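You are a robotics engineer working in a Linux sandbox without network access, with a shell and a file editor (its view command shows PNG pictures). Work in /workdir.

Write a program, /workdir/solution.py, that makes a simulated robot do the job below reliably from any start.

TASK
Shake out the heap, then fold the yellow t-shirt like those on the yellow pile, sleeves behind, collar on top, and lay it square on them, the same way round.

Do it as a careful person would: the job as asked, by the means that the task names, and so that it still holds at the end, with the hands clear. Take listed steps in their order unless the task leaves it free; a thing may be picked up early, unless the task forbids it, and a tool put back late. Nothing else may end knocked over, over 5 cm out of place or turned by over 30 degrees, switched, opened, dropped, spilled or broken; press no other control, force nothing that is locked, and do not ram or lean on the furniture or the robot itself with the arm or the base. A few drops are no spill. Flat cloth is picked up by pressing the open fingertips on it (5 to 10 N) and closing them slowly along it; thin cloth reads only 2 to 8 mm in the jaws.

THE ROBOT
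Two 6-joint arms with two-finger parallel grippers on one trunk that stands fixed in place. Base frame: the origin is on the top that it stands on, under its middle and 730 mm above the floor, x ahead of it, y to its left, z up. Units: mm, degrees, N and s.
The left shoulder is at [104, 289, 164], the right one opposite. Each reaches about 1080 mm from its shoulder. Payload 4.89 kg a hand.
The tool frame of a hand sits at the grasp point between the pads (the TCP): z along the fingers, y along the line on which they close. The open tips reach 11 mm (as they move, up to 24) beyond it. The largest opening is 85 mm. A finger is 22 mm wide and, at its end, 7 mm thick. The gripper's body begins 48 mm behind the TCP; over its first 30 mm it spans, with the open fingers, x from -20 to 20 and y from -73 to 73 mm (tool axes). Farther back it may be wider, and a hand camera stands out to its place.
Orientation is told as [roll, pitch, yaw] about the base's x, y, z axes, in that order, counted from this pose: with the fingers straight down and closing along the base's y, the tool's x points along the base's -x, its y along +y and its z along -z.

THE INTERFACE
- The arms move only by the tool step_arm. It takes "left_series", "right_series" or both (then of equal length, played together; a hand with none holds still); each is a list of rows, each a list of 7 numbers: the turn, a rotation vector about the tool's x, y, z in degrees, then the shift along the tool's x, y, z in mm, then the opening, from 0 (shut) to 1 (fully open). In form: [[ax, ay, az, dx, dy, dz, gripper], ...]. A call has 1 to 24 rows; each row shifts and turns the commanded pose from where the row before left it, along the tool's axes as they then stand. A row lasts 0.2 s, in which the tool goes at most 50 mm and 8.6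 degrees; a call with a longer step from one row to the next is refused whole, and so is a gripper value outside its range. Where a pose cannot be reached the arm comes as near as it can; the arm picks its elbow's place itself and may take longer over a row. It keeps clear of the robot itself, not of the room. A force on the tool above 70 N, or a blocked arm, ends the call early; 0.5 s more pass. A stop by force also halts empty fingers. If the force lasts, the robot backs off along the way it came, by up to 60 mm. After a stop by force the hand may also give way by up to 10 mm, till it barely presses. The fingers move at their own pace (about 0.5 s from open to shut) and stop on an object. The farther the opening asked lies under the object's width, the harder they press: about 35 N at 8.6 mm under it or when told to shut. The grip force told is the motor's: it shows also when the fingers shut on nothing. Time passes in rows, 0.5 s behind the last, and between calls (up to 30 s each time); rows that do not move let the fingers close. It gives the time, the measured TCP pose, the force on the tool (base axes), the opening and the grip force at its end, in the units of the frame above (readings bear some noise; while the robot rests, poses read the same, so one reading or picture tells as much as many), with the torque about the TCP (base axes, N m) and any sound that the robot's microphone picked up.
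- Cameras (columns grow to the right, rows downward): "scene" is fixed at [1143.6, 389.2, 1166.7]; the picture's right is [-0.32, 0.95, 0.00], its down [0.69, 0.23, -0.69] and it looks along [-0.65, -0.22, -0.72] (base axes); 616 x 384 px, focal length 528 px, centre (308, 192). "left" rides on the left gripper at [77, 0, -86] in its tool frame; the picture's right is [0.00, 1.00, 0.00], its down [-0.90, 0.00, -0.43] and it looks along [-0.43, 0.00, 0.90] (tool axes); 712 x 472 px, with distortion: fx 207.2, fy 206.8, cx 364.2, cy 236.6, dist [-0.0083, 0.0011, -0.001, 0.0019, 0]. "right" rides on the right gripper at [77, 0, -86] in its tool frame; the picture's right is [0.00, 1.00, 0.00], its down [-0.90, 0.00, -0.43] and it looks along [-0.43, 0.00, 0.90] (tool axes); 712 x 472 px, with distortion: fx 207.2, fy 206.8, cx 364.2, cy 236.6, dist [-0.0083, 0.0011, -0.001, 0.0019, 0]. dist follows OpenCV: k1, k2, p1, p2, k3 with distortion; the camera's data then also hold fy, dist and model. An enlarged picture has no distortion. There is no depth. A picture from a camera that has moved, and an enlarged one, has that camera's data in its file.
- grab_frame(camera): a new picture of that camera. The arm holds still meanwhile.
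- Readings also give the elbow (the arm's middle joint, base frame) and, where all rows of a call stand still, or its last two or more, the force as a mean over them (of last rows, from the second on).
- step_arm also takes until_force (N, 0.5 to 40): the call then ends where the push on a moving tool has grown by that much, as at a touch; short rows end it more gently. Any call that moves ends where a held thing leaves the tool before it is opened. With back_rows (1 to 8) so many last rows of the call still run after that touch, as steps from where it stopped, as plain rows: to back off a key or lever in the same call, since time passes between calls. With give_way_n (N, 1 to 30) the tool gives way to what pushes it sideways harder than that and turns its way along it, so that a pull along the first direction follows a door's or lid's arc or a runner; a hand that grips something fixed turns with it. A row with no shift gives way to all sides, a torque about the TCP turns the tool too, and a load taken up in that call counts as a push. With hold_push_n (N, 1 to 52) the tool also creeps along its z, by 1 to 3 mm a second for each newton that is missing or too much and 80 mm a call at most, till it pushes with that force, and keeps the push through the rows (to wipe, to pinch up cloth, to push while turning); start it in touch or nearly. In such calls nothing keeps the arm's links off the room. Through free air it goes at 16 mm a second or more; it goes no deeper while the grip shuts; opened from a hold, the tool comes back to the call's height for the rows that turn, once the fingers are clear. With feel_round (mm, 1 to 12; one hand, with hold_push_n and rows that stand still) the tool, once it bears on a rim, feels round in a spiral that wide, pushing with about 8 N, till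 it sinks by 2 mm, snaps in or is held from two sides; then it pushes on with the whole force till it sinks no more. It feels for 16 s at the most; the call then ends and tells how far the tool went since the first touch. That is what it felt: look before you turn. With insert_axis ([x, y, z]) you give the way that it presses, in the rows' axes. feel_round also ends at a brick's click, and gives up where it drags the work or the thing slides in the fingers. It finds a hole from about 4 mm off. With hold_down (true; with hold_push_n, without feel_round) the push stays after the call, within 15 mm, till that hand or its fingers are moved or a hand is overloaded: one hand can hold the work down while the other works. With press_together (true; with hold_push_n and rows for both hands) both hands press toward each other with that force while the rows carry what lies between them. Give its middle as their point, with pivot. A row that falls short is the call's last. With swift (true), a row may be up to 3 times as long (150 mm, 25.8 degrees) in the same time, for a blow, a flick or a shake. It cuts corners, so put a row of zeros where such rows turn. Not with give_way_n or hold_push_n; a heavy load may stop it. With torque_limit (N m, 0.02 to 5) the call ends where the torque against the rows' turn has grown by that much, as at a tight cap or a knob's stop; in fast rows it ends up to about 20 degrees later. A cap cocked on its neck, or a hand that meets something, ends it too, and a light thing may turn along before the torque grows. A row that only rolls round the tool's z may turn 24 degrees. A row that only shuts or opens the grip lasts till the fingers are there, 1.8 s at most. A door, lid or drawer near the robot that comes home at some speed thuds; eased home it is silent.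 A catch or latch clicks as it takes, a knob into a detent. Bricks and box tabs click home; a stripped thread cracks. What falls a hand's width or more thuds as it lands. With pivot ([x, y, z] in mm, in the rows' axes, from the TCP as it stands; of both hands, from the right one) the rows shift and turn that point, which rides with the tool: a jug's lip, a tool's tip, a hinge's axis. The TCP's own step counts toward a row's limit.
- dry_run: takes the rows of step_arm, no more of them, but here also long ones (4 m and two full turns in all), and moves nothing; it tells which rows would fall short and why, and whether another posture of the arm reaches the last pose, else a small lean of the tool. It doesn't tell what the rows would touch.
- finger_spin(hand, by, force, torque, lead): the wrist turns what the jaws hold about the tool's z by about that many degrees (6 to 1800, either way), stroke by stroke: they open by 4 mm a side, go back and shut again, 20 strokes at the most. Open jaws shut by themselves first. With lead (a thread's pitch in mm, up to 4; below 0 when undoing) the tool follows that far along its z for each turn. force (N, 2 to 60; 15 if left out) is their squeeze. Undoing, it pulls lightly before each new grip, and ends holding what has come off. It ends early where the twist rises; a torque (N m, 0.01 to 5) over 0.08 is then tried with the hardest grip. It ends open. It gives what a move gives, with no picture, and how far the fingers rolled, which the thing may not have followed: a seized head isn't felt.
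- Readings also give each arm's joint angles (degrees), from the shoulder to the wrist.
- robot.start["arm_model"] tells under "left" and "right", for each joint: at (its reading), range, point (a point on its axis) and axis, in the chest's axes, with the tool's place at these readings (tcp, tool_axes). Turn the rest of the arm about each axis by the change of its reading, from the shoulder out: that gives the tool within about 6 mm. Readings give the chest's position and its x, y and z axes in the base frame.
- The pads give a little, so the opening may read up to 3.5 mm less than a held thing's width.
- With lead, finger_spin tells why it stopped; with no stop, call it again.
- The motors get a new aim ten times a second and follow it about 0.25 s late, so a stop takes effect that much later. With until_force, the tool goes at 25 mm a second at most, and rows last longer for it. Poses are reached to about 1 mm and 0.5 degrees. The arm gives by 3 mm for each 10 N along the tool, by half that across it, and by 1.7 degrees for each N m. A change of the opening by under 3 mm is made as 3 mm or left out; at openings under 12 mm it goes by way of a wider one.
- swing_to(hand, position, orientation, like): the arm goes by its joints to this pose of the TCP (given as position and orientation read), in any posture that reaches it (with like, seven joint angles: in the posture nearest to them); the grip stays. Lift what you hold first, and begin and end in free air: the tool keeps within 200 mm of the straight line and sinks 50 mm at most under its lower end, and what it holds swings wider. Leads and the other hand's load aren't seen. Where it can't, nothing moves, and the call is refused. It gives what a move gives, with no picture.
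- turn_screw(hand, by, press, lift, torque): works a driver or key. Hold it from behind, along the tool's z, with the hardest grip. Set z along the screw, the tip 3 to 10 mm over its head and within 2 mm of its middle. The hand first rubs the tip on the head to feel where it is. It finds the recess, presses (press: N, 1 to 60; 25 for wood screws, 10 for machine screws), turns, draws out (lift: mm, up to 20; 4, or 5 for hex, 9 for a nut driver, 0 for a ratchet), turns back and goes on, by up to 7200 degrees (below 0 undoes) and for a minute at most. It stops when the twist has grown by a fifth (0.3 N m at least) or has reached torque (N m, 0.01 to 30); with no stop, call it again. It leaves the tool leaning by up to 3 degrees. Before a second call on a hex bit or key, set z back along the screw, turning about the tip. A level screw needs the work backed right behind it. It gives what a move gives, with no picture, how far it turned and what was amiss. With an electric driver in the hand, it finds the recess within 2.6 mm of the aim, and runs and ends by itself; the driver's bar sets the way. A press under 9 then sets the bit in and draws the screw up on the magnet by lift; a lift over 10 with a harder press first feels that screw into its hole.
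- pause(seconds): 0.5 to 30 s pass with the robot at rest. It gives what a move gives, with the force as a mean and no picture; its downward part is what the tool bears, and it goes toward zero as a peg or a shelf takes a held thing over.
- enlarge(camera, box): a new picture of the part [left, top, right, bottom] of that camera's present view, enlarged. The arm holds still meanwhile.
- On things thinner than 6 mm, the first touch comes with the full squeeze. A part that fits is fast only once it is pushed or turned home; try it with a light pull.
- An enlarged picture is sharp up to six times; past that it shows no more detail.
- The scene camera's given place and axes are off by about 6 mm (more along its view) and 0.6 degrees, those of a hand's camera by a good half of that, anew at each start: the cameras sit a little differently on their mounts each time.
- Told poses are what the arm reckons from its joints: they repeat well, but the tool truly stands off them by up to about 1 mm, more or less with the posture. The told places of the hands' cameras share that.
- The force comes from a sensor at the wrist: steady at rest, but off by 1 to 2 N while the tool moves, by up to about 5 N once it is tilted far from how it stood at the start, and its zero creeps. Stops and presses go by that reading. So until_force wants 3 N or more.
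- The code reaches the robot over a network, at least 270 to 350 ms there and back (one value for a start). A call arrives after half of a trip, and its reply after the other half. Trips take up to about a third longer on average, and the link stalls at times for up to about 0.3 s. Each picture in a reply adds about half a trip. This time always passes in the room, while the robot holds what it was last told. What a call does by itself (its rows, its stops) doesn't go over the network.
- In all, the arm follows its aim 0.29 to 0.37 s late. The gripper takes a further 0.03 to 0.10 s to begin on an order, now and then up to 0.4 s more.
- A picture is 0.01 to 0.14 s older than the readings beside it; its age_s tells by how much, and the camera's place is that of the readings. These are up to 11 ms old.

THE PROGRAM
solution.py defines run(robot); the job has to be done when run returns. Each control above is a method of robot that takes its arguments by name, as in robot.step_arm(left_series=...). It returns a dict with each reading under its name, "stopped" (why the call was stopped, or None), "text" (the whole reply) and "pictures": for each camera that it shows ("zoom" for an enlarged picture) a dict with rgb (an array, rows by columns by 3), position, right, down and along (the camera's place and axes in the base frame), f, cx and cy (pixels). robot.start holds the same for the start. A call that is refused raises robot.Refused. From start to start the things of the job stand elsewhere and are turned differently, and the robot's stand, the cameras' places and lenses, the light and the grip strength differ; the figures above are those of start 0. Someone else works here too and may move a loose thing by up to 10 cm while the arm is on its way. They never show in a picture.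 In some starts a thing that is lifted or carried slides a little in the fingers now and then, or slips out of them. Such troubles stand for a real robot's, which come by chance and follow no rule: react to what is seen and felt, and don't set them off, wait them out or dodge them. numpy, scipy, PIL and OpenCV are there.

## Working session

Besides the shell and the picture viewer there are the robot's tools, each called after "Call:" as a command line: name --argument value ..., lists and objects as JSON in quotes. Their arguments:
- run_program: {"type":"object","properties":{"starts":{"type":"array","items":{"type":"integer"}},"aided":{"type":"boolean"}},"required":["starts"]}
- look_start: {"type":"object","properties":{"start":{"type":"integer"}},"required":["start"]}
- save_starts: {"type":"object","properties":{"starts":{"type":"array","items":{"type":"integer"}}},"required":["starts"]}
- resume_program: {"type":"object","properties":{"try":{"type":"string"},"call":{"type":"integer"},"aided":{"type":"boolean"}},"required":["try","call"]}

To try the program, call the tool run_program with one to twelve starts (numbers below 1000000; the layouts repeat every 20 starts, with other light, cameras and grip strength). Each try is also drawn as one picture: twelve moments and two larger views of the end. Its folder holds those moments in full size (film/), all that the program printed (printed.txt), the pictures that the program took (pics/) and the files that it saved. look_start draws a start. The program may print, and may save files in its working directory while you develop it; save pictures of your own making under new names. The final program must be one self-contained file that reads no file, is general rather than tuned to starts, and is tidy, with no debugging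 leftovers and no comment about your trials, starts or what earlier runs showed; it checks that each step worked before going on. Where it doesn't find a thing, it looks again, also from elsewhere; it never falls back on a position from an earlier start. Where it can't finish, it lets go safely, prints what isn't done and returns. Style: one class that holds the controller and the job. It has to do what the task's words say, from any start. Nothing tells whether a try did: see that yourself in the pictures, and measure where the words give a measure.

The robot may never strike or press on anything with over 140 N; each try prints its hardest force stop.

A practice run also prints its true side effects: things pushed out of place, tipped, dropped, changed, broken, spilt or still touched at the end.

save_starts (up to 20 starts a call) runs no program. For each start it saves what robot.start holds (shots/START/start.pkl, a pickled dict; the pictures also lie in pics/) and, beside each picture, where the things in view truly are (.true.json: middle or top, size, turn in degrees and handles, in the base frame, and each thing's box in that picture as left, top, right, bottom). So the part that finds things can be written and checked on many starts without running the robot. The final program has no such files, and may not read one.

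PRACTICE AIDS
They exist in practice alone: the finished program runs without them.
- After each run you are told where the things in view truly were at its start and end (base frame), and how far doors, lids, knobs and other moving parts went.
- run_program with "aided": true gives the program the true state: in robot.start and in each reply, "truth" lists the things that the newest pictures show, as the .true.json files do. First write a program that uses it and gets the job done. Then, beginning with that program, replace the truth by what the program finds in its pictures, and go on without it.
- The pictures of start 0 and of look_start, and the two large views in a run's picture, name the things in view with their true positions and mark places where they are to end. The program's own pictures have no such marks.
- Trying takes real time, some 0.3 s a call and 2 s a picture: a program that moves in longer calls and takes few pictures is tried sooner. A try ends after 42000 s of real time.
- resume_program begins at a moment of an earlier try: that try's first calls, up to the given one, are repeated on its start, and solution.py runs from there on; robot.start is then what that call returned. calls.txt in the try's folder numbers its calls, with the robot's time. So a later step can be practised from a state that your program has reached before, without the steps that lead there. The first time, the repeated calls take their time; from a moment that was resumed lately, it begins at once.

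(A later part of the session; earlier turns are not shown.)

```bash
cd /workdir/dev; cat src/5_open.py
```

```text
    # ---- opening the shirt out

    def choose_layout(self):
        """Picks the middle and collar bearing at which the shirt is folded, by the room on the table."""
        self.hem_hand, self.top_hand = self.carrier, OTHER[self.carrier]
        side, options = SIDE[self.top_hand], []
        for tilt, x, y in itertools.product(range(0, 16, 5), range(180, 240, 10), range(-40, 50, 10)):
            middle, turn = np.array([x, y], float), side * (90.0 - tilt)
            spots = np.array([(190, 26 - HALF_LENGTH), (250, HALF_LENGTH - 120), (105, HALF_LENGTH + 10), (-125, 26 - HALF_LENGTH), (-125, HALF_LENGTH - 56)])
            *far, near_hem, near_top = placed(spots * (side, 1), middle, turn)
            room = [*map(self.on_table, far), x - 165.0,
                    np.linalg.norm(near_hem - self.base[self.hem_hand]) - 190, np.linalg.norm(near_top - self.base[self.top_hand]) - 190]
            options.append((min(room) + 0.05 * sum(room) - 0.8 * tilt - 0.2 * abs(y), middle, turn))
        _, self.middle, self.turn = max(options, key=lambda option: option[0])

    def put_down(self):
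        """Leaves the shirt, if it is held, in the middle of the table, and raises the hands."""
        holding = [h for h in HANDS if self.holds(h)][:1]
        for hand in HANDS:
            if hand not in holding:
                self.play({hand: [shifted(self.pose[hand], up=up, gap=PINCH_GAP) for up in (2, 4, max(6.0, 300 - self.pose[hand][2]))]})
        for hand in holding:
            self.move({OTHER[hand]: [self.rest_pose(OTHER[hand])], hand: self.carried(hand, [at(self.pose[hand], 330.0)])}, 100.0)
            front = self.stance(hand, np.array([290.0, 0.0, 520.0]), -SIDE[hand] * 45)
            self.move({hand: self.round_mast(hand, self.pose[hand], front) + [shifted(front, (0, SIDE[hand] * 60), -430)]}, 80.0)
            self.move(self.let_go({hand: (0, 0)}))
        self.move(self.to_look(HANDS))

    def shake_heap(self):
        """Takes the heap by its top, shakes it and draws it out on the table."""
        self.move({h: [self.look_pose(h, (300.0, SIDE[h] * 190.0))] for h in HANDS})
        cloth = self.look(HANDS, 30.0)[0] > 0
        spot = GRID.reshape(-1, 2)[cv2.distanceTransform(np.uint8(cloth), cv2.DIST_L2, 5).argmax()]
        hand = self.hem_hand
        yaw = max((-SIDE[hand] * turn for turn in (45, 75, 15, 105)), key=lambda y: min(15, self.leeway({hand: self.stance(hand, at(spot, 20), y)})))
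        self.make_room(hand, [self.stance(hand, at(spot, z), yaw) for z in (20.0, 260.0)])
        for height in (72.0, 40.0, 16.0):
            over = self.stance(hand, at(spot, height), yaw, FULL_GAP)
            self.move({hand: [shifted(over, up=up) for up in (120, 50, 15, 0)] + [shifted(over, up=2 * i, gap=gap) for i, gap in enumerate((40, 0, 0), 1)]})
            if self.holds(hand):
                break
        else:
            self.move({hand: [shifted(self.pose[hand], up=60, gap=PINCH_GAP)]})
            if not self.pinch({hand: (spot, heading(yaw + 90), [at(spot, 200.0)])}):
                raise Setback("the heap could not be picked up")
        side = SIDE[hand]
        shakes = [(300, -side * 110 + side * 25 * (-1) ** i, 470 + 45 * (-1) ** i) for i in range(5)]
        self.move({hand: self.carried(hand, [at(spot, 260)] + shakes, -side * 45 - self.pose[hand][3])}, 110.0)
        self.move({hand: self.carried(hand, [(300, -side * 110, 320), (290, side * 80, 110), (280, side * 190, 45)])}, 70.0)
        self.move({hand: self.let_go({hand: (0, 0)})[hand] + [self.rest_pose(hand)], OTHER[hand]: [self.pose[OTHER[hand]]] * 5 + [self.side_look(OTHER[hand], -side * 70)]})

    def side_look(self, hand, y):
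        return self.look_pose(hand, (290.0, y), 430.0, -SIDE[hand] * 10.0)

    def pinch_trailing_end(self, hand):
        """Pinches the end of the cloth that lies farthest towards the hand's own side."""
        for _ in range(3):
            tip, outward = self.farthest_tip(self.look([hand])[0], np.array([0.0, SIDE[hand]]))
            if self.pinch({hand: (tip - 40.0 * outward, outward, [(200, SIDE[hand] * 255, 110)])}):
                return
            self.move({hand: [self.side_look(hand, tip[1] + SIDE[hand] * 100)]})
        raise Setback("the cloth's end could not be pinched")

    def draw_out(self, hand):
        """Hangs the shirt from one hand, shakes it and draws it out; the other hand pinches the end that trails."""
        other, side = OTHER[hand], SIDE[hand]
        high = np.array([300, -side * 150, 625.0])
        lift = self.carried(hand, [self.pose[hand][:3] + 60 * UP, (300, side * 40, 220), (300, 0, 340)], -side * 50 - self.pose[hand][3])
        self.move({hand: lift, other: [self.pose[other], shifted(self.pose[other], gap=PINCH_GAP), self.rest_pose(other)]}, 100.0)
        self.move({hand: self.carried(hand, [high, high - 80 * UP] * 2 + [high])}, 100.0)
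        draw = self.carried(hand, [(300, -side * 190, 560), (300, -side * 40, 440), (300, side * 270, 270)])
        self.move({hand: draw, other: [self.pose[other]] * 2 + [self.side_look(other, -side * 170)]}, 70.0)
        self.pinch_trailing_end(other)

    def spread(self, slack_width, height):
        """Raises both hands and draws them apart till the cloth is taut; returns how far apart they may stay."""
        self.move({h: self.carried(h, [self.pose[h][:3] + 50 * UP, (440, SIDE[h] * slack_width / 2, height)]) for h in HANDS}, 100.0)
        self.play({h: self.carried(h, [(440, SIDE[h] * (slack_width / 2 + 95), height)]) for h in HANDS}, until_force=3.0)
        if not all(map(self.holds, HANDS)):
            raise Setback("the cloth slipped out of the fingers")
        return self.pose["left"][1] - self.pose["right"][1] - 20.0

    def pinch_free_sleeve(self, width):
        """Lays down the shirt that hangs doubled between a hem corner and the far sleeve, and takes the free sleeve.

        Returns how far that sleeve has to be turned, or None if no sleeve lies free.
        """
        hand, side = self.top_hand, SIDE[self.top_hand]
        way = [(470, 0, 360), (420, 0, 300), (260, 0, 150), (205, 10, 90)]
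        self.move({h: self.carried(h, [(x, SIDE[h] * (width / 2 - slack), z) for x, slack, z in way]) for h in HANDS}, 70.0)
        hem = self.pose[self.hem_hand][:2]
        self.move({hand: [shifted(self.pose[hand], up=up, gap=PINCH_GAP) for up in (-10, -5, 90)] + [self.look_pose(hand, (310.0, side * 60.0), 520.0)]})
        seen, _ = self.look([hand])
        seen *= GRID[..., 0] > hem[0] + 70
        if (seen > 0).sum() * CELL ** 2 < 15000:
            return None
        corner, slants = np.array([15 - HALF_WIDTH, 15 - HALF_LENGTH]), np.arange(14.0, 55.0, 5.0)

        def doubled(points, slant):
            along, beside = (points - corner) @ heading(90 - slant), (points - corner) @ heading(-slant)
            return np.stack([side * np.abs(beside), along], -1)

        shapes = [[doubled(layer, slant) for layer in creased(SHIRT, corner, heading(-slant))] for slant in slants]
        k, origin, turn, amiss = self.match(seen, shapes, side * 90.0 + np.array([-9.0, 0.0, 9.0]), hem - (25.0, 0.0))
        if slants[k] < 31 or amiss > 0.2:
            return None
        sleeve = placed(doubled(np.array([-215.0, HALF_LENGTH - 140]), slants[k]), origin, turn)
        turn -= side * slants[k]
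        outward = heading(turn - side * 105.0)
        spot = self.edge_along(seen, sleeve, outward) - 36.0 * outward
        spin = wrap(self.turn - turn + side * 15)
        if not self.pinch({hand: (spot, outward, [at(spot, 120), (440, side * 150, 470), (110, side * 160, 60)])}, spin=spin):
            return None
        return spin

    @staticmethod
    def edge_along(seen, start, outward):
        """Where the cloth ends on a line through a point near its edge."""
        line = start + np.arange(-60.0, 100.0, 2.0)[:, None] * outward
        inside = np.where(seen[tuple(cell_of(line).T)] > 0, 1, -1)
        return line[np.argmax(np.cumsum(inside))]

    def open_out(self):
        """From any state to the shirt lying open across the table."""
        self.shake_heap()
        self.pinch_trailing_end(self.top_hand)
        self.draw_out(self.top_hand)
        for _ in range(2):
            self.draw_out(self.hem_hand)
            spin = self.pinch_free_sleeve(self.spread(np.linalg.norm(self.pose["left"][:3] - self.pose["right"][:3]), 400.0))
            if spin is not None:
                break
        else:
            raise Setback("the shirt did not open")
        side = SIDE[self.top_hand]
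        self.move({self.top_hand: self.carried(self.top_hand, [self.pose[self.top_hand][:3] + 120 * UP], spin)}, 100.0)
        width = self.spread(255.0, 470.0)
        routes = {}
        for hand, along, hang in ((self.hem_hand, 0.0, 0.0), (self.top_hand, width, 55.0)):
            end = np.array([100.0, self.middle[1] + side * (along - HALF_LENGTH + 55.0)])
            routes[hand] = [at(end + (out, 0.0), z) for out, z in ((440, 480 + hang), (360, 360 + hang), (130, 165 + hang), (0, 70 + hang), (0, 22))]
        self.lay(routes, {self.hem_hand: -SIDE[self.hem_hand] * 90.0 - self.pose[self.hem_hand][3], self.top_hand: 0.0}, np.zeros(2))

    def lay(self, routes, spins, onward):
        """Lays down the shirt that hangs from both hands, its lower end first."""
        self.move({h: self.carried(h, [self.pose[h][:3] + 50 * UP, routes[h][0]], spins[h]) for h in HANDS}, 100.0)
        self.move({h: self.carried(h, routes[h][1:]) for h in HANDS}, 60.0)
        self.release({h: onward for h in HANDS})

    def release(self, onward):
        """Lets go and brings the cameras back over the table."""
        for share in (1.0, 0.5, 0.0):
            paths, room = self.steer(self.let_go({h: share * direction for h, direction in onward.items()}))
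            if room > 0:
                break
        self.move(paths, 48.0, steer=False)
        self.move(self.to_look(HANDS))
```

```bash
cd /workdir/dev; cat src/6_fold.py
```

```text
    # ---- folding

    def far_side(self, turn):
        """The direction across the shirt that leads away from the robot."""
        return heading(turn - SIDE[self.top_hand] * 90.0)

    def turn_over(self, seen, polygons, middle, turn):
        """Lifts the shirt along the fold line of its far side and lays it on its other face, with that side on top."""
        outward, along, fold = self.far_side(turn), heading(turn), self.pile[2][0] / 2
        shift, _ = self.local_shift(seen, polygons, middle + HALF_WIDTH * outward - HALF_LENGTH * along)
        hem = self.edge_along(seen, middle + shift + fold * outward - HALF_LENGTH * along, -along)
        flank = self.edge_along(seen, middle + HALF_WIDTH * outward - 25.0 * along, outward)
        top = middle + (fold + np.clip((flank - middle) @ outward - HALF_WIDTH, -15, 15)) * outward + (HALF_LENGTH - 24) * along
        ridges = {}
        for hand, edge, inward in ((self.hem_hand, hem + 26.0 * along, along), (self.top_hand, self.edge_along(seen, top, along) - 32.0 * along, -along)):
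            ridges[hand] = max((edge + by * inward for by in range(0, 100, 6)), key=lambda p: min(self.on_table(p + PINCH_GAP / 2 * outward), 14.0))
        inset = (ridges[self.hem_hand] - hem) @ along
        span = np.linalg.norm(ridges["left"] - ridges["right"]) + 9.0
        goal, plan = self.far_side(self.turn), {}
        for hand, up in ((self.hem_hand, 0.0), (self.top_hand, span)):
            end = self.middle + (PINCH_GAP / 2 - fold) * goal + (inset + up - HALF_LENGTH) * heading(self.turn)
            route = [at(end + out * goal, z) for out, z in ((410, 390), (335, 280), (125, 125), (22, 42), (0, 13))]
            plan[hand] = (ridges[hand] - PINCH_GAP / 2 * outward, outward, route)
        spin = wrap(self.turn - turn)
        if not self.pinch(plan, spin=spin):
            return False
        self.lay({h: plan[h][2] for h in HANDS}, {h: spin for h in HANDS}, -goal)
        return True

    def fold_far_side(self, seen, polygons, middle, turn):
        """Folds the far side in by its sleeve and its hem, so that the shirt is as wide as the pile."""
        outward, along = self.far_side(turn), heading(turn)
        stations = np.arange(-170.0, 171.0, 34.0)
        near = [(self.edge_along(seen, middle + v * along - 90.0 * outward, -outward) - middle) @ outward for v in stations]
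        near_edge = np.polyfit(stations, near, 1)
        choices = {
            self.hem_hand: ((HALF_WIDTH, -HALF_LENGTH), [(HALF_WIDTH - 30, up - HALF_LENGTH) for up in range(26, 130, 10)]),
            self.top_hand: ((245, HALF_LENGTH - 140), [(208 - 8 * k, HALF_LENGTH - 120 + 2 * k) for k in range(7)]),
        }
        plan, axes = {}, np.array([outward, along])
        for hand, (feature, points) in choices.items():
            shift, _ = self.local_shift(seen, polygons, middle + feature @ axes)
            spot = max(middle + shift + points @ axes, key=lambda p: min(self.on_table(p + PINCH_GAP * outward), 14.0))
            u, v = axes @ (spot - middle)
            flap = u - np.polyval(near_edge, v) - self.pile[2][0]
            way = [(0.15 * flap, 16 + 0.3 * flap), (0.55 * flap, 16 + 0.6 * flap), (1.1 * flap, 14 + 0.62 * flap), (1.65 * flap - 3, 16 + 0.35 * flap), (2 * flap - 8, 17.0)]
            plan[hand] = (spot, outward, [at(spot - back * outward, z) for back, z in way])
        if not self.pinch(plan):
            return False
        self.move({h: self.carried(h, plan[h][2]) for h in HANDS}, 40.0)
        self.release({h: -outward for h in HANDS})
        return True

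    def fold_sides(self):
        """Turns the shirt over till it lies face down with the near side folded in, then folds the far side in."""
        side = SIDE[self.top_hand]
        widths = np.append(np.arange(76.0, 175.0, 8.0), [200.0, 230.0, 259.0])
        shapes = [creased(SHIRT, np.array([-side * width, 0.0]), np.array([-side, 0.0])) for width in widths]
        turned_from = None
        for _ in range(5):
            self.move({h: [self.look_pose(h, (290.0, SIDE[h] * 190.0))] for h in HANDS if self.pose[h][2] < 400})
            seen, views = self.look(HANDS)
            k, middle, turn, amiss = self.match(seen, shapes, self.turn + np.arange(-18.0, 19.0, 9.0))
            if amiss > 0.3:
                raise Setback("the shirt does not lie open")
            face = "front" if turned_from == "back" or self.shows_print(seen, views) else "back"
            lying = (seen, [placed(layer, middle, turn) for layer in shapes[k]], middle, turn)
            if face == "back" and turned_from == "front" and amiss < 0.13 and abs(widths[k] - self.pile[2][0] / 2) < 26:
                if self.fold_far_side(*lying):
                    return
            elif self.turn_over(*lying):
                turned_from = face
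        raise Setback("the sides could not be folded in")

    def seen_box(self, seen, turn):
        """Middle, lengthwise direction and (width, length) of the folded cloth, whose length lies about along `turn`."""
        middle, angle, size = outline_box(GRID[seen > 0])
        k = max(range(4), key=lambda quarter: heading(angle + 90 * quarter) @ heading(turn))
        return middle, heading(angle + 90 * k), size if k % 2 else size[::-1]

    def fold_in_half(self):
        """Lays the shoulders on the hem."""
        seen, _ = self.look(HANDS)
        middle, along, (width, length) = self.seen_box(seen, self.turn)
        if width > self.pile[2][0] + 90 or length < 330:
            raise Setback("the sides are not folded in")
        grips = []
        for beside in (-74.0, 74.0):
            line = middle + beside * across(along)
            spot = self.edge_along(seen, line + along * length / 2, along) - 38.0 * along
            goal = line - along * ((spot - line) @ along)
            span = np.linalg.norm(goal - spot)
            arc = ((0.03, 0.08), (0.2, 0.26), (0.5, 0.36), (0.78, 0.24), (0.95, 0.08), (1.0, 0.0))
            grips.append((spot, along, [at(spot + (goal - spot) * share, 20 + span * rise) for share, rise in arc]))
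        plan = self.pinch(dict(zip(HANDS, grips)), dict(zip(HANDS, grips[::-1])))
        if not plan:
            raise Setback("the shoulders could not be pinched")
        self.move({h: self.carried(h, plan[h][2]) for h in HANDS}, 48.0)
        self.release({h: -along for h in HANDS})

    # ---- onto the pile

    def carry_to_pile(self):
        hand = self.carrier
        seen, _ = self.look(HANDS, 15.0)
        middle, along, (_, length) = self.seen_box(seen, self.turn)
        spot = self.edge_along(seen, middle + along * length / 2, along) - 32.0 * along
        centre, collar, size = self.pile
        way, hang = -heading(collar), length - 32.0
        goal = centre + way * (length / 2 - 32.0)
        spin = wrap(collar - bearing(-along) + SIDE[hand] * 90.0) - SIDE[hand] * 90.0
        route = [at(goal - way * hang * back, PILE_HEIGHT + 18 + hang * rise) for back, rise in ((1.25, 1.2), (1.05, 0.98), (0.6, 0.72), (0.25, 0.42), (0.06, 0.15), (0.0, 0.0))]
        lift = [at(spot - along * hang * back, 20 + hang * rise) for back, rise in ((0.03, 0.25), (0.15, 0.7), (0.4, 1.1), (0.5, 1.5))]
        self.make_room(hand, [self.stance(hand, at(spot, z), bearing(along) + 90.0) for z in (10.0, 110.0)])
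        if not self.pinch({hand: (spot, along, [lift[-1], route[0], route[-1]])}, spin=spin, height=14.0):
            raise Setback("the folded shirt could not be pinched")
        self.move({hand: self.carried(hand, lift)}, 48.0)
        over = self.carried(hand, route[:1], spin)[0]
        self.move({hand: self.round_mast(hand, self.pose[hand], shifted(over, up=20))}, 60.0)
        self.move({hand: self.carried(hand, route)}, 40.0)
        self.move(self.let_go({hand: way}), 48.0)

    def tow_to_pile(self):
        hand, side = self.carrier, SIDE[self.carrier]
        seen, _ = self.look(HANDS, 15.0)
        middle, along, (width, length) = self.seen_box(seen, self.turn)
        centre, collar, _ = self.pile
        inset = np.array([length / 2 - 32.0, width / 2 - 22.0])
        slant, reach = bearing(inset), np.linalg.norm(inset)
        gate = self.base[hand] * 0.465
        lanes = bearing(across(gate) * side), collar + 180.0 - side * slant
        spin = wrap(lanes[0] + side * slant - bearing(along))
        staged, way = gate - (reach + 60.0) * heading(lanes[0]), heading(bearing(along) + spin)
        plan = {}
        for h, sign in ((hand, -side), (OTHER[hand], side)):
            end = staged + inset[0] * way + sign * inset[1] * across(way)
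            route = [at(end - back * way, z) for back, z in ((270, 238), (215, 178), (110, 105), (35, 50), (0, 22))]
            plan[h] = (middle + inset[0] * along + sign * inset[1] * across(along), along, route)
        if not self.pinch(plan, spin=spin, height=14.0):
            raise Setback("the folded shirt could not be pinched")
        self.move({h: self.carried(h, [self.pose[h][:3] + at(-along * back, up) for back, up in ((10, 80), (60, 200))] + plan[h][2][:1], spin) for h in HANDS}, 48.0)
        self.move({h: self.carried(h, plan[h][2][1:]) for h in HANDS}, 48.0)
        other = OTHER[hand]
        self.move({other: self.let_go({other: (0, 0)})[other] + [self.look_pose(other, (300.0, side * 60.0), 520.0)]})
        self.picture(other)
        tail = 1.5 * reach
        ends = gate, centre + (reach - tail) * heading(lanes[1])
        pull = np.linalg.norm(ends[1] - ends[0]) / 3
        knots = np.array([ends[0], ends[0] + pull * heading(lanes[0]), ends[1] - pull * heading(lanes[1]), ends[1]])
        path, yaw = [], self.pose[hand][3]
        steps = [(gate - back * heading(lanes[0]), heading(lanes[0])) for back in (220.0, 150.0, 75.0)]
        for t in np.linspace(0, 1, 9):
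            point = np.array([(1 - t) ** 3, 3 * t * (1 - t) ** 2, 3 * t * t * (1 - t), t ** 3]) @ knots
            steps.append((point, unit(np.array([(1 - t) ** 2, 2 * t * (1 - t), t * t]) @ np.diff(knots, axis=0))))
        for point, tangent in steps:
            tip = point + tail * tangent
            z = np.interp(np.linalg.norm(tip - centre), [200, 270], [PILE_HEIGHT + 22, 25])
            path += self.carried(hand, [at(tip, z)], wrap(bearing(tangent) - lanes[0]), yaw)
        self.move({hand: path}, 40.0)
        self.move(self.let_go({hand: heading(lanes[1])}), 48.0)

    def check_pile(self):
        self.move({self.carrier: [self.view_over(self.carrier, self.pile[0], 500.0)]})
        return self.folded_shirt(self.plan_view(self.picture(self.carrier), PILE_HEIGHT + 20), self.pile[0])
```

```bash
cd /workdir/dev; cat fake.py shape.py replay.py views.py last.py pileview.py; ls ../runs | tail -30; nproc
```

```text
# a crude stand-in (one-layer cloth, no self collision) to catch plain mistakes before spending simulator time
import sys,pickle,json,os,runpy,time,numpy as np,cv2
sys.path.insert(0,'/workdir/dev')
from scipy.spatial.transform import Rotation as Rot
from scipy.sparse import coo_matrix
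from scipy.sparse.csgraph import dijkstra
from cam import project
R0=np.diag([-1.,1,-1])
HALF=np.array([(0,-240),(170,-240),(170,70),(215,40),(265,140),(165,222),(60,240),(0,225)],float)
exec(open('/workdir/dev/shape.py').read()) if os.path.exists('/workdir/dev/shape.py') else None
def reach(gap): return 11+57*(np.sqrt(1-(gap/114-0.1045)**2)-0.766)
def rot2(a): c,s=np.cos(np.radians(a)),np.sin(np.radians(a)); return np.array([[c,-s],[s,c]])
class Fake:
    class Refused(Exception): pass
    def __init__(s,n,aided=True):
        s.rng=np.random.default_rng(n); n%=20; s.aided=aided
        st=pickle.load(open(f'/workdir/shots/{n}/start.pkl','rb')); t=json.load(open(f'/workdir/shots/{n}/pics/000_scene.true.json'))['things'][0]
        s.cams={k:dict(v) for k,v in st['pictures'].items()}; s.s={k:v for k,v in st.items() if k!='pictures'}
        s.pose={h:(np.array(st[h+'_position'],float),R0.copy()) for h in('left','right')}; s.gap={h:85. for h in s.pose}; s.held={}; s.t=0.; s.k=0; s.cand={}
        corner,ang={0:((610,-55),45),1:((600,-50),45),2:((690,-10),45),3:((680,-10),45),4:((610,-50),45),5:((640,40),45),7:((580,10),-45),9:((640,-30),-45),10:((570,0),45),12:((690,-20),45),14:((590,0),45),17:((610,-10),45),18:((680,15),45),8:((690,0),45),11:((680,0),45)}.get(n,((610,-45),45))
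        s.A=rot2(ang); s.c=np.array(corner,float); s.sg=1 if ang>0 else -1
        s.pile=s.c+s.A@([-927,585] if ang>0 else [-927,-215]); s.pileyaw=ang-90+s.rng.uniform(-6,6)
        poly=np.vstack([HALF,(HALF*[-1,1])[-2:0:-1]]).astype(np.float32); g=22.
        I,J=np.meshgrid(np.arange(-14,15),np.arange(-13,14),indexing='ij'); U=np.stack([I*g,J*g],-1)
        d=np.array([[cv2.pointPolygonTest(poly,tuple(map(float,u)),True) for u in r] for r in U]); ok=d>-13
        idx=np.where(ok,np.cumsum(ok).reshape(ok.shape)-1,-1); s.U=U[ok].copy(); I,J=I[ok],J[ok]
        dense=np.vstack([np.linspace(poly[i],poly[(i+1)%len(poly)],80) for i in range(len(poly))])
        for i in np.where(d[ok]<9)[0]: s.U[i]=dense[np.linalg.norm(dense-s.U[i],axis=1).argmin()]
        s.key=[int(np.linalg.norm(s.U-k,axis=1).argmin()) for k in (HALF[1],HALF[1]*[-1,1],HALF[4],HALF[4]*[-1,1],HALF[-1])]
        P=np.pad(idx,2,constant_values=-1); sh=lambda a,b:P[2+a:P.shape[0]-2+a,2+b:P.shape[1]-2+b][ok]; me=np.arange(len(s.U)); s.groups=[]
        for a,b,k in((1,0,1),(0,1,1),(1,1,.6),(1,-1,.6),(2,0,.05),(0,2,.05)):
            o=sh(a,b); col=((I if a else J)//max(abs(a),abs(b)))%2
            for c in(0,1):
                m=(o>=0)&(col==c); s.groups.append((me[m],o[m],np.linalg.norm(s.U[me[m]]-s.U[o[m]],axis=1),k))
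        T=np.vstack([np.stack([me,sh(1,0),sh(1,1)],1),np.stack([me,sh(1,1),sh(0,1)],1)]); s.T=T[(T>=0).all(1)]
        e=[np.concatenate([g[i] for g in s.groups[:8]]) for i in range(3)]; s.geo=dijkstra(coo_matrix((e[2]+1e-6,(e[0],e[1])),shape=(len(me),)*2),directed=False)
        s.geo=np.minimum(s.geo,np.linalg.norm(s.U[:,None]-s.U[None],axis=2)*1.02)
        r=np.linalg.norm(s.U,axis=1); th=np.arctan2(s.U[:,1],s.U[:,0])+s.rng.uniform(0,6); rr=r*(0.33+0.12*np.sin(5*th+r/60))
        s.X=np.stack([t['centre'][0]+rr*np.cos(th),t['centre'][1]+rr*np.sin(th),np.maximum(2,125-r*0.6)],1); s.V=np.zeros_like(s.X); s.awake=False; s.stamp=-r/1000
        if os.environ.get('FLAT'):
            sd=-1 if n in(7,9) else 1; a=sd*80+s.rng.uniform(-5,5); u=s.U*[(-1 if os.environ['FLAT']=='down' else 1),1]; s.X=np.c_[u@rot2(a-90).T+[235,sd*30],np.full(len(u),2.)]
        s.start=s.reply(list(s.cams))
    def floor(s,X):
        l=(X[:,:2]-s.c)@s.A; on=(l[:,0]<0)&(l[:,0]>-1280)&(l[:,1]*s.sg>0)&(l[:,1]*s.sg<800); z=np.where(on&(X[:,2]>-25),2.,-728.)
        l=(X[:,:2]-s.pile)@rot2(s.pileyaw); return np.where((abs(l[:,0])<113)&(abs(l[:,1])<101)&(X[:,2]>30),52.,z)
    def advance(s,new,T=0.2):
        n=int(T/0.004); old=dict(s.pose); s.pose=dict(old,**new); s.t+=T
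        if not s.awake: return
        X,V,dt=s.X,s.V,0.004; w=np.ones(len(X))
        for h,(i,_) in s.held.items(): w[i]=0
        G=[(a,b,L,(k*w[a]/np.maximum(w[a]+w[b],1e-9))[:,None],(k*w[b]/np.maximum(w[a]+w[b],1e-9))[:,None]) for a,b,L,k in s.groups]
        for k in range(1,n+1):
            X0=X.copy(); V[:,2]-=9810*dt; V*=0.975; X=X+V*dt; fl=s.floor(X0)
            for h,(i,loc) in s.held.items():
                X[i]=(old[h][0]+loc@old[h][1].T)*(1-k/n)+(s.pose[h][0]+loc@s.pose[h][1].T)*k/n
                d=X-X[i[0]]; r=np.linalg.norm(d,axis=1)+1e-9; X=X-d*(w*np.maximum(0,r-s.geo[i[0]]-6)/r)[:,None]
            for a,b,L,wa,wb in G:
                d=X[b]-X[a]; r=np.sqrt((d*d).sum(1))+1e-9; d*=(1-L/r)[:,None]; X[a]+=wa*d; X[b]-=wb*d
            pen=np.maximum(fl-X[:,2],0)*w; X[:,2]+=pen; d=(X-X0)[:,:2]; r=np.linalg.norm(d,axis=1)+1e-9; X[:,:2]-=d*np.minimum(1,1.5*pen/r)[:,None]
            V=(X-X0)/dt
        s.stamp=np.where(X[:,2]>fl+14,s.t+X[:,2]/1e4,s.stamp); s.X,s.V=X,V
        if not s.held and abs(V).max()<25: s.awake=False
    def grip(s,h,g):
        p,R=s.pose[h]; loc=(s.X-p)@R
        if g<s.gap[h]-1 and h not in s.held:
            m=np.where((abs(loc[:,0])<17)&(abs(loc[:,1])<s.gap[h]/2+6)&(loc[:,2]>-30)&(loc[:,2]<reach(g)+6))[0]; s.cand[h]=np.union1d(s.cand.get(h,[]),m).astype(int)
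            if g<8:
                m=s.cand.pop(h)
                if len(m): m=m[np.argsort(abs(loc[m,1]))]; l=loc[m]*[1,0.1,0]; l[:,2]=np.minimum(22,8+abs(loc[m,1])*0.5); s.held[h]=(m,l); s.awake=True
        if g>s.gap[h]+1: s.cand.pop(h,None)
        if g>12 and h in s.held: del s.held[h]
        s.gap[h]=g
    def step_arm(s,left_series=None,right_series=None,**k):
        ser={h:r for h,r in(('left',left_series),('right',right_series)) if r}; lim=3 if k.get('swift') else 1; n=len(next(iter(ser.values()))); stopped=None
        assert n<=24 and all(len(r)==n for r in ser.values())
        for i in range(n):
            new={}
            for h,rs in ser.items():
                r=rs[i]; assert np.linalg.norm(r[3:6])<=50*lim and np.linalg.norm(r[:3])<=8.6*lim and 0<=r[6]<=1,r
                p,R=s.pose[h]; p=p+R@r[3:6]; R=R@Rot.from_rotvec(r[:3],degrees=True).as_matrix(); tip=p+R[:,2]*reach(r[6]*85); fl=s.floor(np.array([[tip[0],tip[1],100]]))[0]
                if k.get('hold_push_n'): p=p+R[:,2]*np.clip((tip[2]-fl)/-R[2,2],-20,4)
                elif k.get('until_force') and tip[2]<fl: p=p+[0,0,fl-tip[2]]; stopped='touch: the force on the tool changed by as much as was asked'
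                elif tip[2]<fl-6: print('FAKE: rammed',h,tip.round())
                new[h]=(p,R)
            if k.get('until_force') and len(s.held)==2:
                geo=s.geo[s.held['left'][0][0],s.held['right'][0][0]]-5; d0=np.linalg.norm(s.pose['left'][0]-s.pose['right'][0]); d1=np.linalg.norm(new['left'][0]-new['right'][0])
                if d1>geo: f=np.clip((geo-d0)/(d1-d0),0,1); new={h:(s.pose[h][0]*(1-f)+f*new[h][0],new[h][1]) for h in new}; stopped='force'
            s.advance(new)
            for h,rs in ser.items(): s.grip(h,rs[i][6]*85)
            if stopped: break
        s.advance({},0.4); s.t+=0.5; return s.reply([],stopped)
    def dry_run(s,**k): s.t+=0.35; return s.reply([])
    def pause(s,seconds): s.advance({},seconds); return s.reply([])
    def grab_frame(s,camera): s.t+=0.45; return s.reply([camera])
    def reply(s,cams,stopped=None):
        r=dict(s.s); r.update(t=round(s.t,1),stopped=stopped,text='',pictures={c:s.render(c) for c in cams})
        for h,(p,R) in s.pose.items():
            r[h+'_position']=p.round(1).tolist(); r[h+'_orientation']=Rot.from_matrix(R@R0.T).as_euler('xyz',degrees=True).tolist(); r[h+'_finger_gap']=4. if h in s.held else round(s.gap[h],1); r[h+'_contact_force']=[0,0,0.]
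        if s.aided: r['truth']=[dict(name='yellow band t-shirt',centre=s.X.mean(0).round().tolist(),own_corners=s.X[s.key[:4]].round().tolist(),neck=s.X[s.key[4]].round().tolist(),lies_open=0,top_z=s.X[:,2].max())]
        return r
    def render(s,c):
        p=dict(s.cams[c]); H,W=p['rgb'].shape[:2]
        if c!='scene':
            P,R=s.pose[c]; p.update(position=P+R@[77,0,-86.],right=R@[0,1.,0],down=R@[-.9024,0,-.431],along=R@[-.431,0,.9024],dist=np.zeros(5))
        u,v=np.meshgrid(np.arange(W),np.arange(H)); D=p['along']+((u-p['cx'])/p['f'])[...,None]*p['right']+((v-p['cy'])/p.get('fy',p['f']))[...,None]*p['down']
        hit=lambda z:(p['position'][:2]+D[...,:2]*((z-p['position'][2])/np.minimum(D[...,2:],-1e-6)))
        im=np.zeros((H,W,3),np.uint8); im[:]=(180,108,58); l=(hit(0)-s.c)@s.A
        im[(l[...,0]<0)&(l[...,0]>-1280)&(l[...,1]*s.sg>0)&(l[...,1]*s.sg<800)]=(98,116,86); im[np.linalg.norm(hit(0),axis=-1)<48]=(110,110,110)
        l=(hit(9)-s.pile)@rot2(s.pileyaw); im[(abs(l[...,0])<140)&(abs(l[...,1])<115)]=(175,140,90)
        for z in(15,32,50): l=(hit(z)-s.pile)@rot2(s.pileyaw); im[(abs(l[...,0])<113)&(abs(l[...,1])<101)]=(120+z,95+z,35)
        r=np.hypot(l[...,0]+40,l[...,1]); im[r<46]=(58,48,36); im[r<14]=(200,100,35)
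        uv=project(p,s.X); Z=s.X[:,2]+np.argsort(np.argsort(s.stamp))/len(s.X)*8; Q=np.c_[s.X[:,:2],Z][s.T]; N=np.cross(Q[:,1]-Q[:,0],Q[:,2]-Q[:,0]); N/=np.linalg.norm(N,axis=1)[:,None]+1e-9
        to=p['position']-Q.mean(1); front=(N*to).sum(1)>0; m=s.U[s.T].mean(1); r=np.hypot(m[:,0],m[:,1]-70)
        for i in np.argsort(Q[:,:,2].mean(1)):
            q=uv[s.T[i]]
            if abs(q).max()<3000: cv2.fillConvexPoly(im,(q*16).astype(np.int32),tuple((np.array((200,100,35) if front[i] and r[i]<14 else (58,48,36) if front[i] and r[i]<46 else (190,150,45))*(0.7+0.3*abs(N[i,2]))).tolist()),shift=4)
        if c!='scene':
            o=(85-s.gap[c])*0.85
            for sg in(1,-1): cv2.fillPoly(im,[np.array([(364+sg*x,y) for x,y in((76-o,274),(95-o,274),(140-o,335),(200-o/2,340),(340,472),(0,472),(0,395),(100-o,395),(105-o,365))],np.int32)],(35,33,30))
        p['rgb']=np.clip(im+s.rng.normal(0,2,im.shape),0,255).astype(np.uint8); s.k+=1; cv2.imwrite(f'f{s.k:03d}_{c}.png',p['rgb'][...,::-1]); return p
if __name__=='__main__':
    for n in sys.argv[1:]:
        d=f'/tmp/fake/{n}'; os.system(f'rm -rf {d}; mkdir -p {d}'); os.chdir(d); t0=time.time(); f=Fake(int(n))
        runpy.run_path(os.environ.get('PROG','/workdir/solution.py'))['run'](f); t=open('log.txt').read().splitlines() if os.path.exists('log.txt') else []
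        l=(f.X[:,:2]-f.pile)@rot2(f.pileyaw)
        print(n,f'sim {f.t:.0f}s real {time.time()-t0:.0f}s box',l.min(0).round(),l.max(0).round(),[x.strip() for x in t if x.startswith('   path') or 'CRASH' in x or 'STOPPED' in x])
HALF=np.array([(0,-445),(170,-445),(170,-205),(208,-213),(260,-126),(146,-48),(53,0),(0,-10)],float)+[0,222]
import pickle,numpy as np,glob,types,re,sys,json
sys.path.insert(0,'/workdir/dev')
from cam import load
from PIL import Image
exec(''.join(open(f).read() for f in sorted(glob.glob('/workdir/dev/src/[1-9]*.py'))))
def folder(n=0): return ShirtFolder(types.SimpleNamespace(start=pickle.load(open(f'/workdir/shots/{n%20}/start.pkl','rb'))))
def replay(d,want=None):
    """yields folder, view number, where, seen, views, truth"""
    n=int(d.split('start')[-1]); F=folder(n); pics=[f for f in sorted(glob.glob(d+'/pics/*.png')) if not f.split('/')[-1].startswith('000') and 'scene' not in f]
    log=open(d+'/log.txt').read().splitlines(); F.read_survey([load(f) for f in pics[:4]]); m=re.search(r'pile \((\[.*?\]),(.*?),(\[.*?\])\) (\w+)','\n'.join(log))
    F.pile=(np.array(eval(m[1]),float),float(m[2]),np.array(eval(m[3]),float)); F.carrier=m[4]; F.choose_layout()
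    m=re.search(r'layout (\[.*?\]) (\S+)','\n'.join(log)); F.middle,F.turn=np.array(eval(m[1]),float),float(m[2])
    i=4+sum('measure_pile' in l and l[0]=='[' for l in log); T=None
    for l in log:
        if l.startswith('    truth'): T=np.array(eval(l.split()[1]),float)
        if l.startswith('    view'):
            k,w=l.split()[1:3]; c=1 if w.startswith('pinch_') else 2; fs=pics[i:i+c]; i+=c
            if want and w not in want: continue
            it=iter(fs); F.picture=lambda h: load(next(it)); F.files=fs
            yield (F,int(k),w,*F.look(HANDS[:c],30. if w=='shake_heap' else 3.),T)
def px(P,z=2): P=np.asarray(P,float); return np.round(np.stack([(440-P[...,1])/4*z,(700-P[...,0])/4*z],-1)).astype(np.int32)
def image(F,views,z=2):
    rgb=[cv2.cvtColor(v,cv2.COLOR_HSV2RGB) for v in views]; w=[sum(F.colours(v))*1.+(v[...,2]>0)*0.01 for v in views]
    im=(sum(r*k[...,None] for r,k in zip(rgb,w))/(sum(w)[...,None]+1e-6)*255).clip(0,255).astype(np.uint8)
    return cv2.resize(im[400:205:-1,335:115:-1],None,fx=z,fy=z,interpolation=cv2.INTER_CUBIC)
def sheet(ims,c,w=None):
    w=w or 1560//c; h=w*ims[0].shape[0]//ims[0].shape[1]; S=Image.new('RGB',(w*c,h*-(-len(ims)//c)))
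    for i,a in enumerate(ims): S.paste(Image.fromarray(a).resize((w,h),Image.LANCZOS),(i%c*w,i//c*h))
    S.save('/workdir/pics/a.png')
import sys,glob
from PIL import Image,ImageDraw
# views.py size pattern dir... : one row per dir
w=int(sys.argv[1]); rows=[sorted(glob.glob(d+'/'+sys.argv[2])) for d in sys.argv[3:]]; per=1560//w
rows=[r[i:i+per] for r in rows for i in range(0,max(1,len(r)),per)]
a=Image.open([r for r in rows if r][0][0]); h=w*a.height//a.width
im=Image.new('RGB',(w*max(map(len,rows)),h*len(rows)))
for i,r in enumerate(rows):
    for j,f in enumerate(r):
        a=Image.open(f).convert('RGB').resize((w,h),Image.LANCZOS); ImageDraw.Draw(a).text((2,2),f.split('/')[-2].split('start')[-1]+' '+f.split('/')[-1][:-4]); im.paste(a,(j*w,i*h))
im.save('/workdir/pics/a.png')
import sys,glob
from PIL import Image,ImageDraw
# last.py dir n [cols]: the last n pictures of a try
d=sys.argv[1]; f=sorted(glob.glob(d+'/pics/*.png'))[-int(sys.argv[2]):]; c=int(sys.argv[3]) if len(sys.argv)>3 else 3; w=1560//c; h=w*400//560
im=Image.new('RGB',(w*c,h*-(-len(f)//c)))
for i,x in enumerate(f):
    a=Image.open(x).convert('RGB'); a=a.crop((0,0,420,300) if 'scene' in x else (84,0,644,400)).resize((w,h),Image.LANCZOS); ImageDraw.Draw(a).text((2,2),x.split('/')[-1]); im.paste(a,(i%c*w,i//c*h))
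im.save('/workdir/pics/a.png')
import sys,glob,json,numpy as np,cv2
from PIL import Image
sys.path.insert(0,'/workdir/dev'); from cam import load,project
def pileview(f,c,ang,size,z=66,px=1.4,r=190):
    p=load(f); a=np.radians(ang); up=np.array([np.cos(a),np.sin(a)]); rt=np.array([up[1],-up[0]]); n=int(2*r*px); g=(np.arange(n)-n/2)/px
    P=np.array(c)+g[None,:,None]*rt-g[:,None,None]*up; uv=project(p,np.dstack([P,np.full((n,n),z)]).reshape(-1,3)).reshape(n,n,2).astype(np.float32)
    im=cv2.remap(np.ascontiguousarray(p['rgb']),uv[...,0],uv[...,1],cv2.INTER_CUBIC)
    for m,col in((0,(0,0,255)),(25,(255,0,0))):
        h=(np.array(size)/2+m)*px; cv2.rectangle(im,tuple((n/2-h).astype(int)),tuple((n/2+h).astype(int)),col,1)
    return im
if __name__=='__main__':
    c=eval(sys.argv[1]); Image.fromarray(np.hstack([pileview(f.split(':')[0],c[:2],c[2],c[3:5],float((f+':66').split(':')[1])) for f in sys.argv[2:]])).save('/workdir/pics/a.png')
009_start3
009_start4
009_start5
010_start0
010_start1
010_start2
010_start3
010_start4
010_start5
011_start0
011_start1
011_start2
011_start3
011_start4
011_start5
012_start0
012_start1
012_start2
012_start3
012_start4
012_start5
013_start0
013_start1
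013_start2
013_start3
013_start4
013_start6
014_start4
015_start4
016_start4
2
```

```bash
cd /workdir; ls runs/013_start0 runs/013_start0/*/ | head -80; cat runs/013_start0/log.txt | cut -c1-200 | head -150
```

```text
runs/013_start0:
calls.txt
film
film.png
log.txt
pics
printed.txt
solution.py
view01.png
view02.png
view03.png
view04.png
view05.png
view06.png
view07.png
view08.png
view09.png

runs/013_start0/film/:
00_0s.png
01_13s.png
02_32s.png
03_47s.png
04_60s.png
05_73s.png
06_89s.png
07_104s.png
08_118s.png
09_133s.png
10_158s.png
11_174s.png

runs/013_start0/pics/:
000_left.json
000_left.png
000_right.json
000_right.png
000_scene.json
000_scene.png
002_left.json
002_left.png
003_right.json
003_right.png
006_left.json
006_left.png
007_right.json
007_right.png
009_right.json
009_right.png
015_left.json
015_left.png
016_right.json
016_right.png
024_left.json
024_left.png
032_right.json
032_right.png
041_left.json
041_left.png
050_left.json
050_left.png
064_left.json
064_left.png
065_right.json
065_right.png
075_left.json
075_left.png
076_right.json
076_right.png
085_left.json
085_left.png
086_right.json
086_right.png
094_left.json
094_left.png
095_right.json
095_right.png
    truth [[266,15,2],[323,68,1],[402,-27,1],[250,84,3],[445,51,2]] open 0.17 top 128
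variant tow False
[3|1.6] look_round   l[509,230,486,0,-4,0] F1 g85.3/0 r[509,-230,485,0,-4,0] F1 g85.3/0
[16|6.1] look_round   l[-144,211,485,-85,0,4] F1 g85.3/0 r[-143,-211,484,85,0,-4] F1 g85.3/0
[30|9.6] measure_pile   r[-484,-243,385,120,2,-3] F0 g85.3/0
[38|12.6] look_round   r[-145,-210,485,85,0,-4] F1 g85.3/0
[47|16.8] look_round   l[508,230,485,0,-4,0] F1 g85.3/0 r[509,-230,485,0,-4,0] F0 g85.3/0
pile ([-456,-298],-45,[202,226]) right edges 560 676
layout [190,-10] 85
[52|19.1] shake_heap   l[371,190,475,0,-4,0] F1 g85.3/0 r[370,-190,475,0,-4,0] F1 g85.3/0
    view 1 shake_heap
[60|22.0] make_room   l[432,420,330,-10,0,0] F1 g85.3/0
[146|26.2] shake_heap   r[328,60,78,45,0,0] F0 g6.4/20
[246|29.0] shake_heap   r[299,85,517,45,13,27] F2 g6.4/19
[349|32.0] shake_heap   r[280,-190,44,45,-2,-2] F0 g6.4/19
[439|36.5] shake_heap   r[430,-421,330,10,0,0] F1 g85.3/0 l[358,58,315,-10,-4,1] F0 g85.3/0
    truth [[303,-52,2],[232,-70,32],[314,16,1],[228,-58,1],[373,-17,10]] open 0.22 top 72
    view 2 pinch_trailing_end
[465|39.4] pinch_trailing_end   l[219,19,6,16,0,0] F2 g50.4/0
[548|42.1] pinch_trailing_end PINCH  l[226,-5,4,15,0,0] F8 g4.3/33
[607|44.1] draw_out   l[300,0,338,-50,0,0] F0 g4.1/33 r[430,-421,329,10,0,0] F1 g85.3/0
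[661|46.7] draw_out   l[299,-151,623,-50,20,-46] F3 g4.1/32
[737|50.9] draw_out   l[299,269,269,-50,-10,6] F1 g4.1/33 r[358,-158,315,10,-4,0] F1 g85.3/0
    truth [[306,137,2],[234,-90,5],[402,114,13],[290,289,207],[358,215,143]] open 0.31 top 296
    view 3 pinch_trailing_end
[783|53.9] pinch_trailing_end   r[233,-63,6,-2,0,0] F1 g50.0/0
[838|57.2] pinch_trailing_end PINCH  r[234,-37,2,-2,0,0] F5 g4.3/10
[894|60.2] draw_out   r[300,2,337,50,0,0] F1 g4.3/9 l[427,419,330,-10,0,0] F1 g84.8/0
[935|62.9] draw_out   r[299,153,622,50,19,46] F2 g4.3/9
[996|67.1] draw_out   r[300,-268,269,50,-9,-7] F1 g4.3/9 l[358,157,314,-10,-4,1] F1 g84.8/0
    truth [[280,-281,2],[306,-269,264],[313,-136,1],[232,105,8],[274,10,2]] open 0.34 top 290
    view 4 pinch_trailing_end
[1039|70.0] pinch_trailing_end   l[247,96,5,21,0,0] F2 g50.0/0
[1083|72.7] pinch_trailing_end PINCH  l[256,73,2,21,0,0] F7 g3.2/31
[1121|74.9] spread   l[441,219,397,21,0,0] F1 g3.2/32 r[440,-216,398,50,0,0] F1 g4.3/9
[1175|78.1] spread  SHORT stopped in row 2 (right hand): the force on the tool changed by as much as was asked; the  l[442,265,397,21,0,0] F1 g3.2/32 r[439,-263,399,50,0,0] F2 g4.3/9
[1226|80.8] pinch_free_sleeve   l[204,245,90,21,-16,19] F1 g3.2/31 r[205,-248,90,50,-16,-20] F2 g4.1/9
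[1264|83.0] pinch_free_sleeve   l[378,60,405,0,-4,0] F1 g85.3/0
    truth [[298,-72,2],[211,-250,84],[493,-96,1],[123,245,8],[385,160,2]] open 0.72 top 113
    view 5 pinch_free_sleeve
    match (6,[212,-255],90,0.04)
[1312|86.2] pinch_free_sleeve   l[470,-111,6,31,0,0] F1 g50.4/0
[1363|88.9] pinch_free_sleeve PINCH  l[457,-90,2,31,0,0] F6 g2.8/35
[1396|90.5] open_out   l[457,-90,120,85,0,0] F1 g2.4/35
[1460|93.5] spread   l[441,125,468,85,3,-2] F0 g2.4/35 r[440,-128,470,50,3,2] F1 g4.1/9
[1530|97.0] spread  SHORT stopped in row 3 (right hand): the force on the tool changed by as much as was asked; the  l[440,182,469,85,1,-1] F2 g2.4/35 r[440,-184,470,50,1,1] F1 g4.3/9
[1572|98.9] open_out   l[540,171,535,85,27,-14] F2 g2.4/35 r[539,-177,480,90,16,8] F1 g4.3/8
[1685|103.8] open_out   l[98,168,24,85,-19,20] F2 g2.4/34 r[98,-179,23,90,-3,-20] F2 g4.3/9
[1732|106.0] open_out   l[99,167,107,85,-19,19] F1 g49.6/0 r[99,-178,100,90,-3,-20] F2 g50.4/0
[1746|108.0] open_out   l[360,190,474,0,-4,0] F1 g85.3/0 r[359,-191,475,0,-4,0] F1 g85.3/0
    truth [[363,-228,2],[65,-174,18],[134,184,14],[496,82,-34],[281,238,2]] open 0.88 top 24
    view 6 fold_sides
    match (12,[231,27],82,0.07)
    print False 704
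[1763|112.2] turn_over   r[302,-200,7,82,0,0] F2 g50.4/0 l[351,163,6,82,0,0] F1 g50.4/0
[1805|115.0] turn_over PINCH  r[277,-196,3,82,0,0] F7 g3.2/26 l[327,166,3,82,0,0] F6 g4.1/34
[1867|118.2] turn_over   l[541,139,386,85,2,-1] F1 g4.1/34 r[507,-234,386,85,0,0] F1 g3.2/26
[1942|121.7] turn_over   l[129,175,13,85,-5,18] F1 g4.1/34 r[97,-199,12,85,-5,-26] F2 g3.2/26
[1982|124.2] turn_over   l[79,179,92,85,-6,6] F1 g50.0/0 r[47,-195,88,85,-5,-26] F1 g50.4/0
[1987|126.2] turn_over   l[362,190,473,0,-5,0] F2 g85.3/0 r[362,-191,472,0,-4,0] F1 g85.3/0
    truth [[140,-228,8],[339,-231,2],[444,128,7],[283,138,12],[185,240,2]] open 0.72 top 21
    view 7 fold_sides
    match (3,[188,28],88,0.12)
[2009|130.5] turn_over   r[277,-216,3,88,0,0] F1 g50.4/0 l[289,189,5,88,-1,0] F2 g50.0/0
[2058|133.2] turn_over PINCH  r[254,-215,3,88,0,0] F9 g4.1/12 l[264,190,3,88,0,0] F7 g4.3/8
[2108|135.4] turn_over   l[543,178,387,85,0,0] F1 g4.3/8 r[508,-234,385,85,-1,0] F1 g4.1/10
[2180|138.8] turn_over   l[132,213,12,85,-9,26] F3 g4.3/9 r[95,-200,13,85,-5,-26] F2 g4.1/11
[2221|141.8] turn_over   l[84,216,91,85,-9,26] F2 g50.4/0 r[47,-195,88,85,-5,-26] F2 g50.4/0
[2228|144.7] turn_over   l[361,190,473,0,-4,0] F1 g85.3/0 r[361,-190,472,0,-5,0] F1 g85.3/0
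    truth [[318,-237,2],[118,-214,7],[262,149,12],[459,113,8],[217,247,2]] open 0.75 top 24
    view 8 fold_sides
    match (4,[192,36],84,0.11)
    print False 160
[2264|149.7] fold_far_side   r[324,-213,3,84,0,0] F1 g50.4/0 l[371,148,4,83,0,0] F2 g50.4/0
[2332|153.0] fold_far_side PINCH  r[301,-211,3,84,0,0] F6 g3.6/15 l[347,150,2,84,0,0] F7 g4.1/8
[2384|155.6] fold_far_side   l[224,165,15,84,-3,6] F2 g4.1/8 r[234,-204,14,84,-8,-10] F1 g3.6/14
[2433|157.9] fold_far_side   l[174,170,91,84,-3,6] F0 g50.0/0 r[185,-197,93,84,-8,-10] F1 g49.6/0
[2440|159.8] fold_far_side   l[358,188,473,0,-4,0] F2 g85.3/0 r[359,-189,472,0,-4,0] F0 g85.3/0
    truth [[213,-218,9],[125,-216,7],[258,150,8],[288,159,23],[214,247,2]] open 0.51 top 29
    view 9 fold_in_half
    box [180,12] 87 [198,479]
   path fold_in_half (-19,left arm,{l:[118,236,24,-3,-24,1,50] r:[266,240,24,-3,-36,2,50]}) 0.2s
   path fold_in_half (-16,both arms,{l:[266,240,24,-3,-36,2,50] r:[118,236,24,-3,-24,1,50]}) 0.2s
   path fold_in_half (2.72,left arm,{l:[118,236,24,-3,-36,2,50] r:[266,240,24,177,-36,2,50]}) 0.2s
   path fold_in_half (-11,left arm,{l:[118,236,6,-183,-12,1,50] r:[266,240,6,-3,-36,2,50]}) 0.2s
   path fold_in_half (-9,both arms,{l:[266,240,24,-3,-36,2,50] r:[118,236,24,177,-12,1,50]}) 0.2s
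   path fold_in_half (-15,both arms,{l:[266,240,10,-183,-36,2,50] r:[118,236,10,-3,-24,1,50]}) 0.2s
[2457|165.8] fold_in_half  SHORT None l[267,239,122,-179,-34,0] F3 g50.0/0 r[131,211,135,166,-6,0] F2 g50.4/0
SETBACK a hand did not arrive
[2464|168.7] put_down   l[267,239,300,-179,-34,0] F3 g50.4/0
[2472|170.9] put_down   r[131,211,300,166,-6,0] F1 g50.4/0
[2483|173.5] put_down   l[359,190,475,0,-4,0] F2 g85.3/0 r[359,-189,476,0,-4,0] F1 g85.3/0
```

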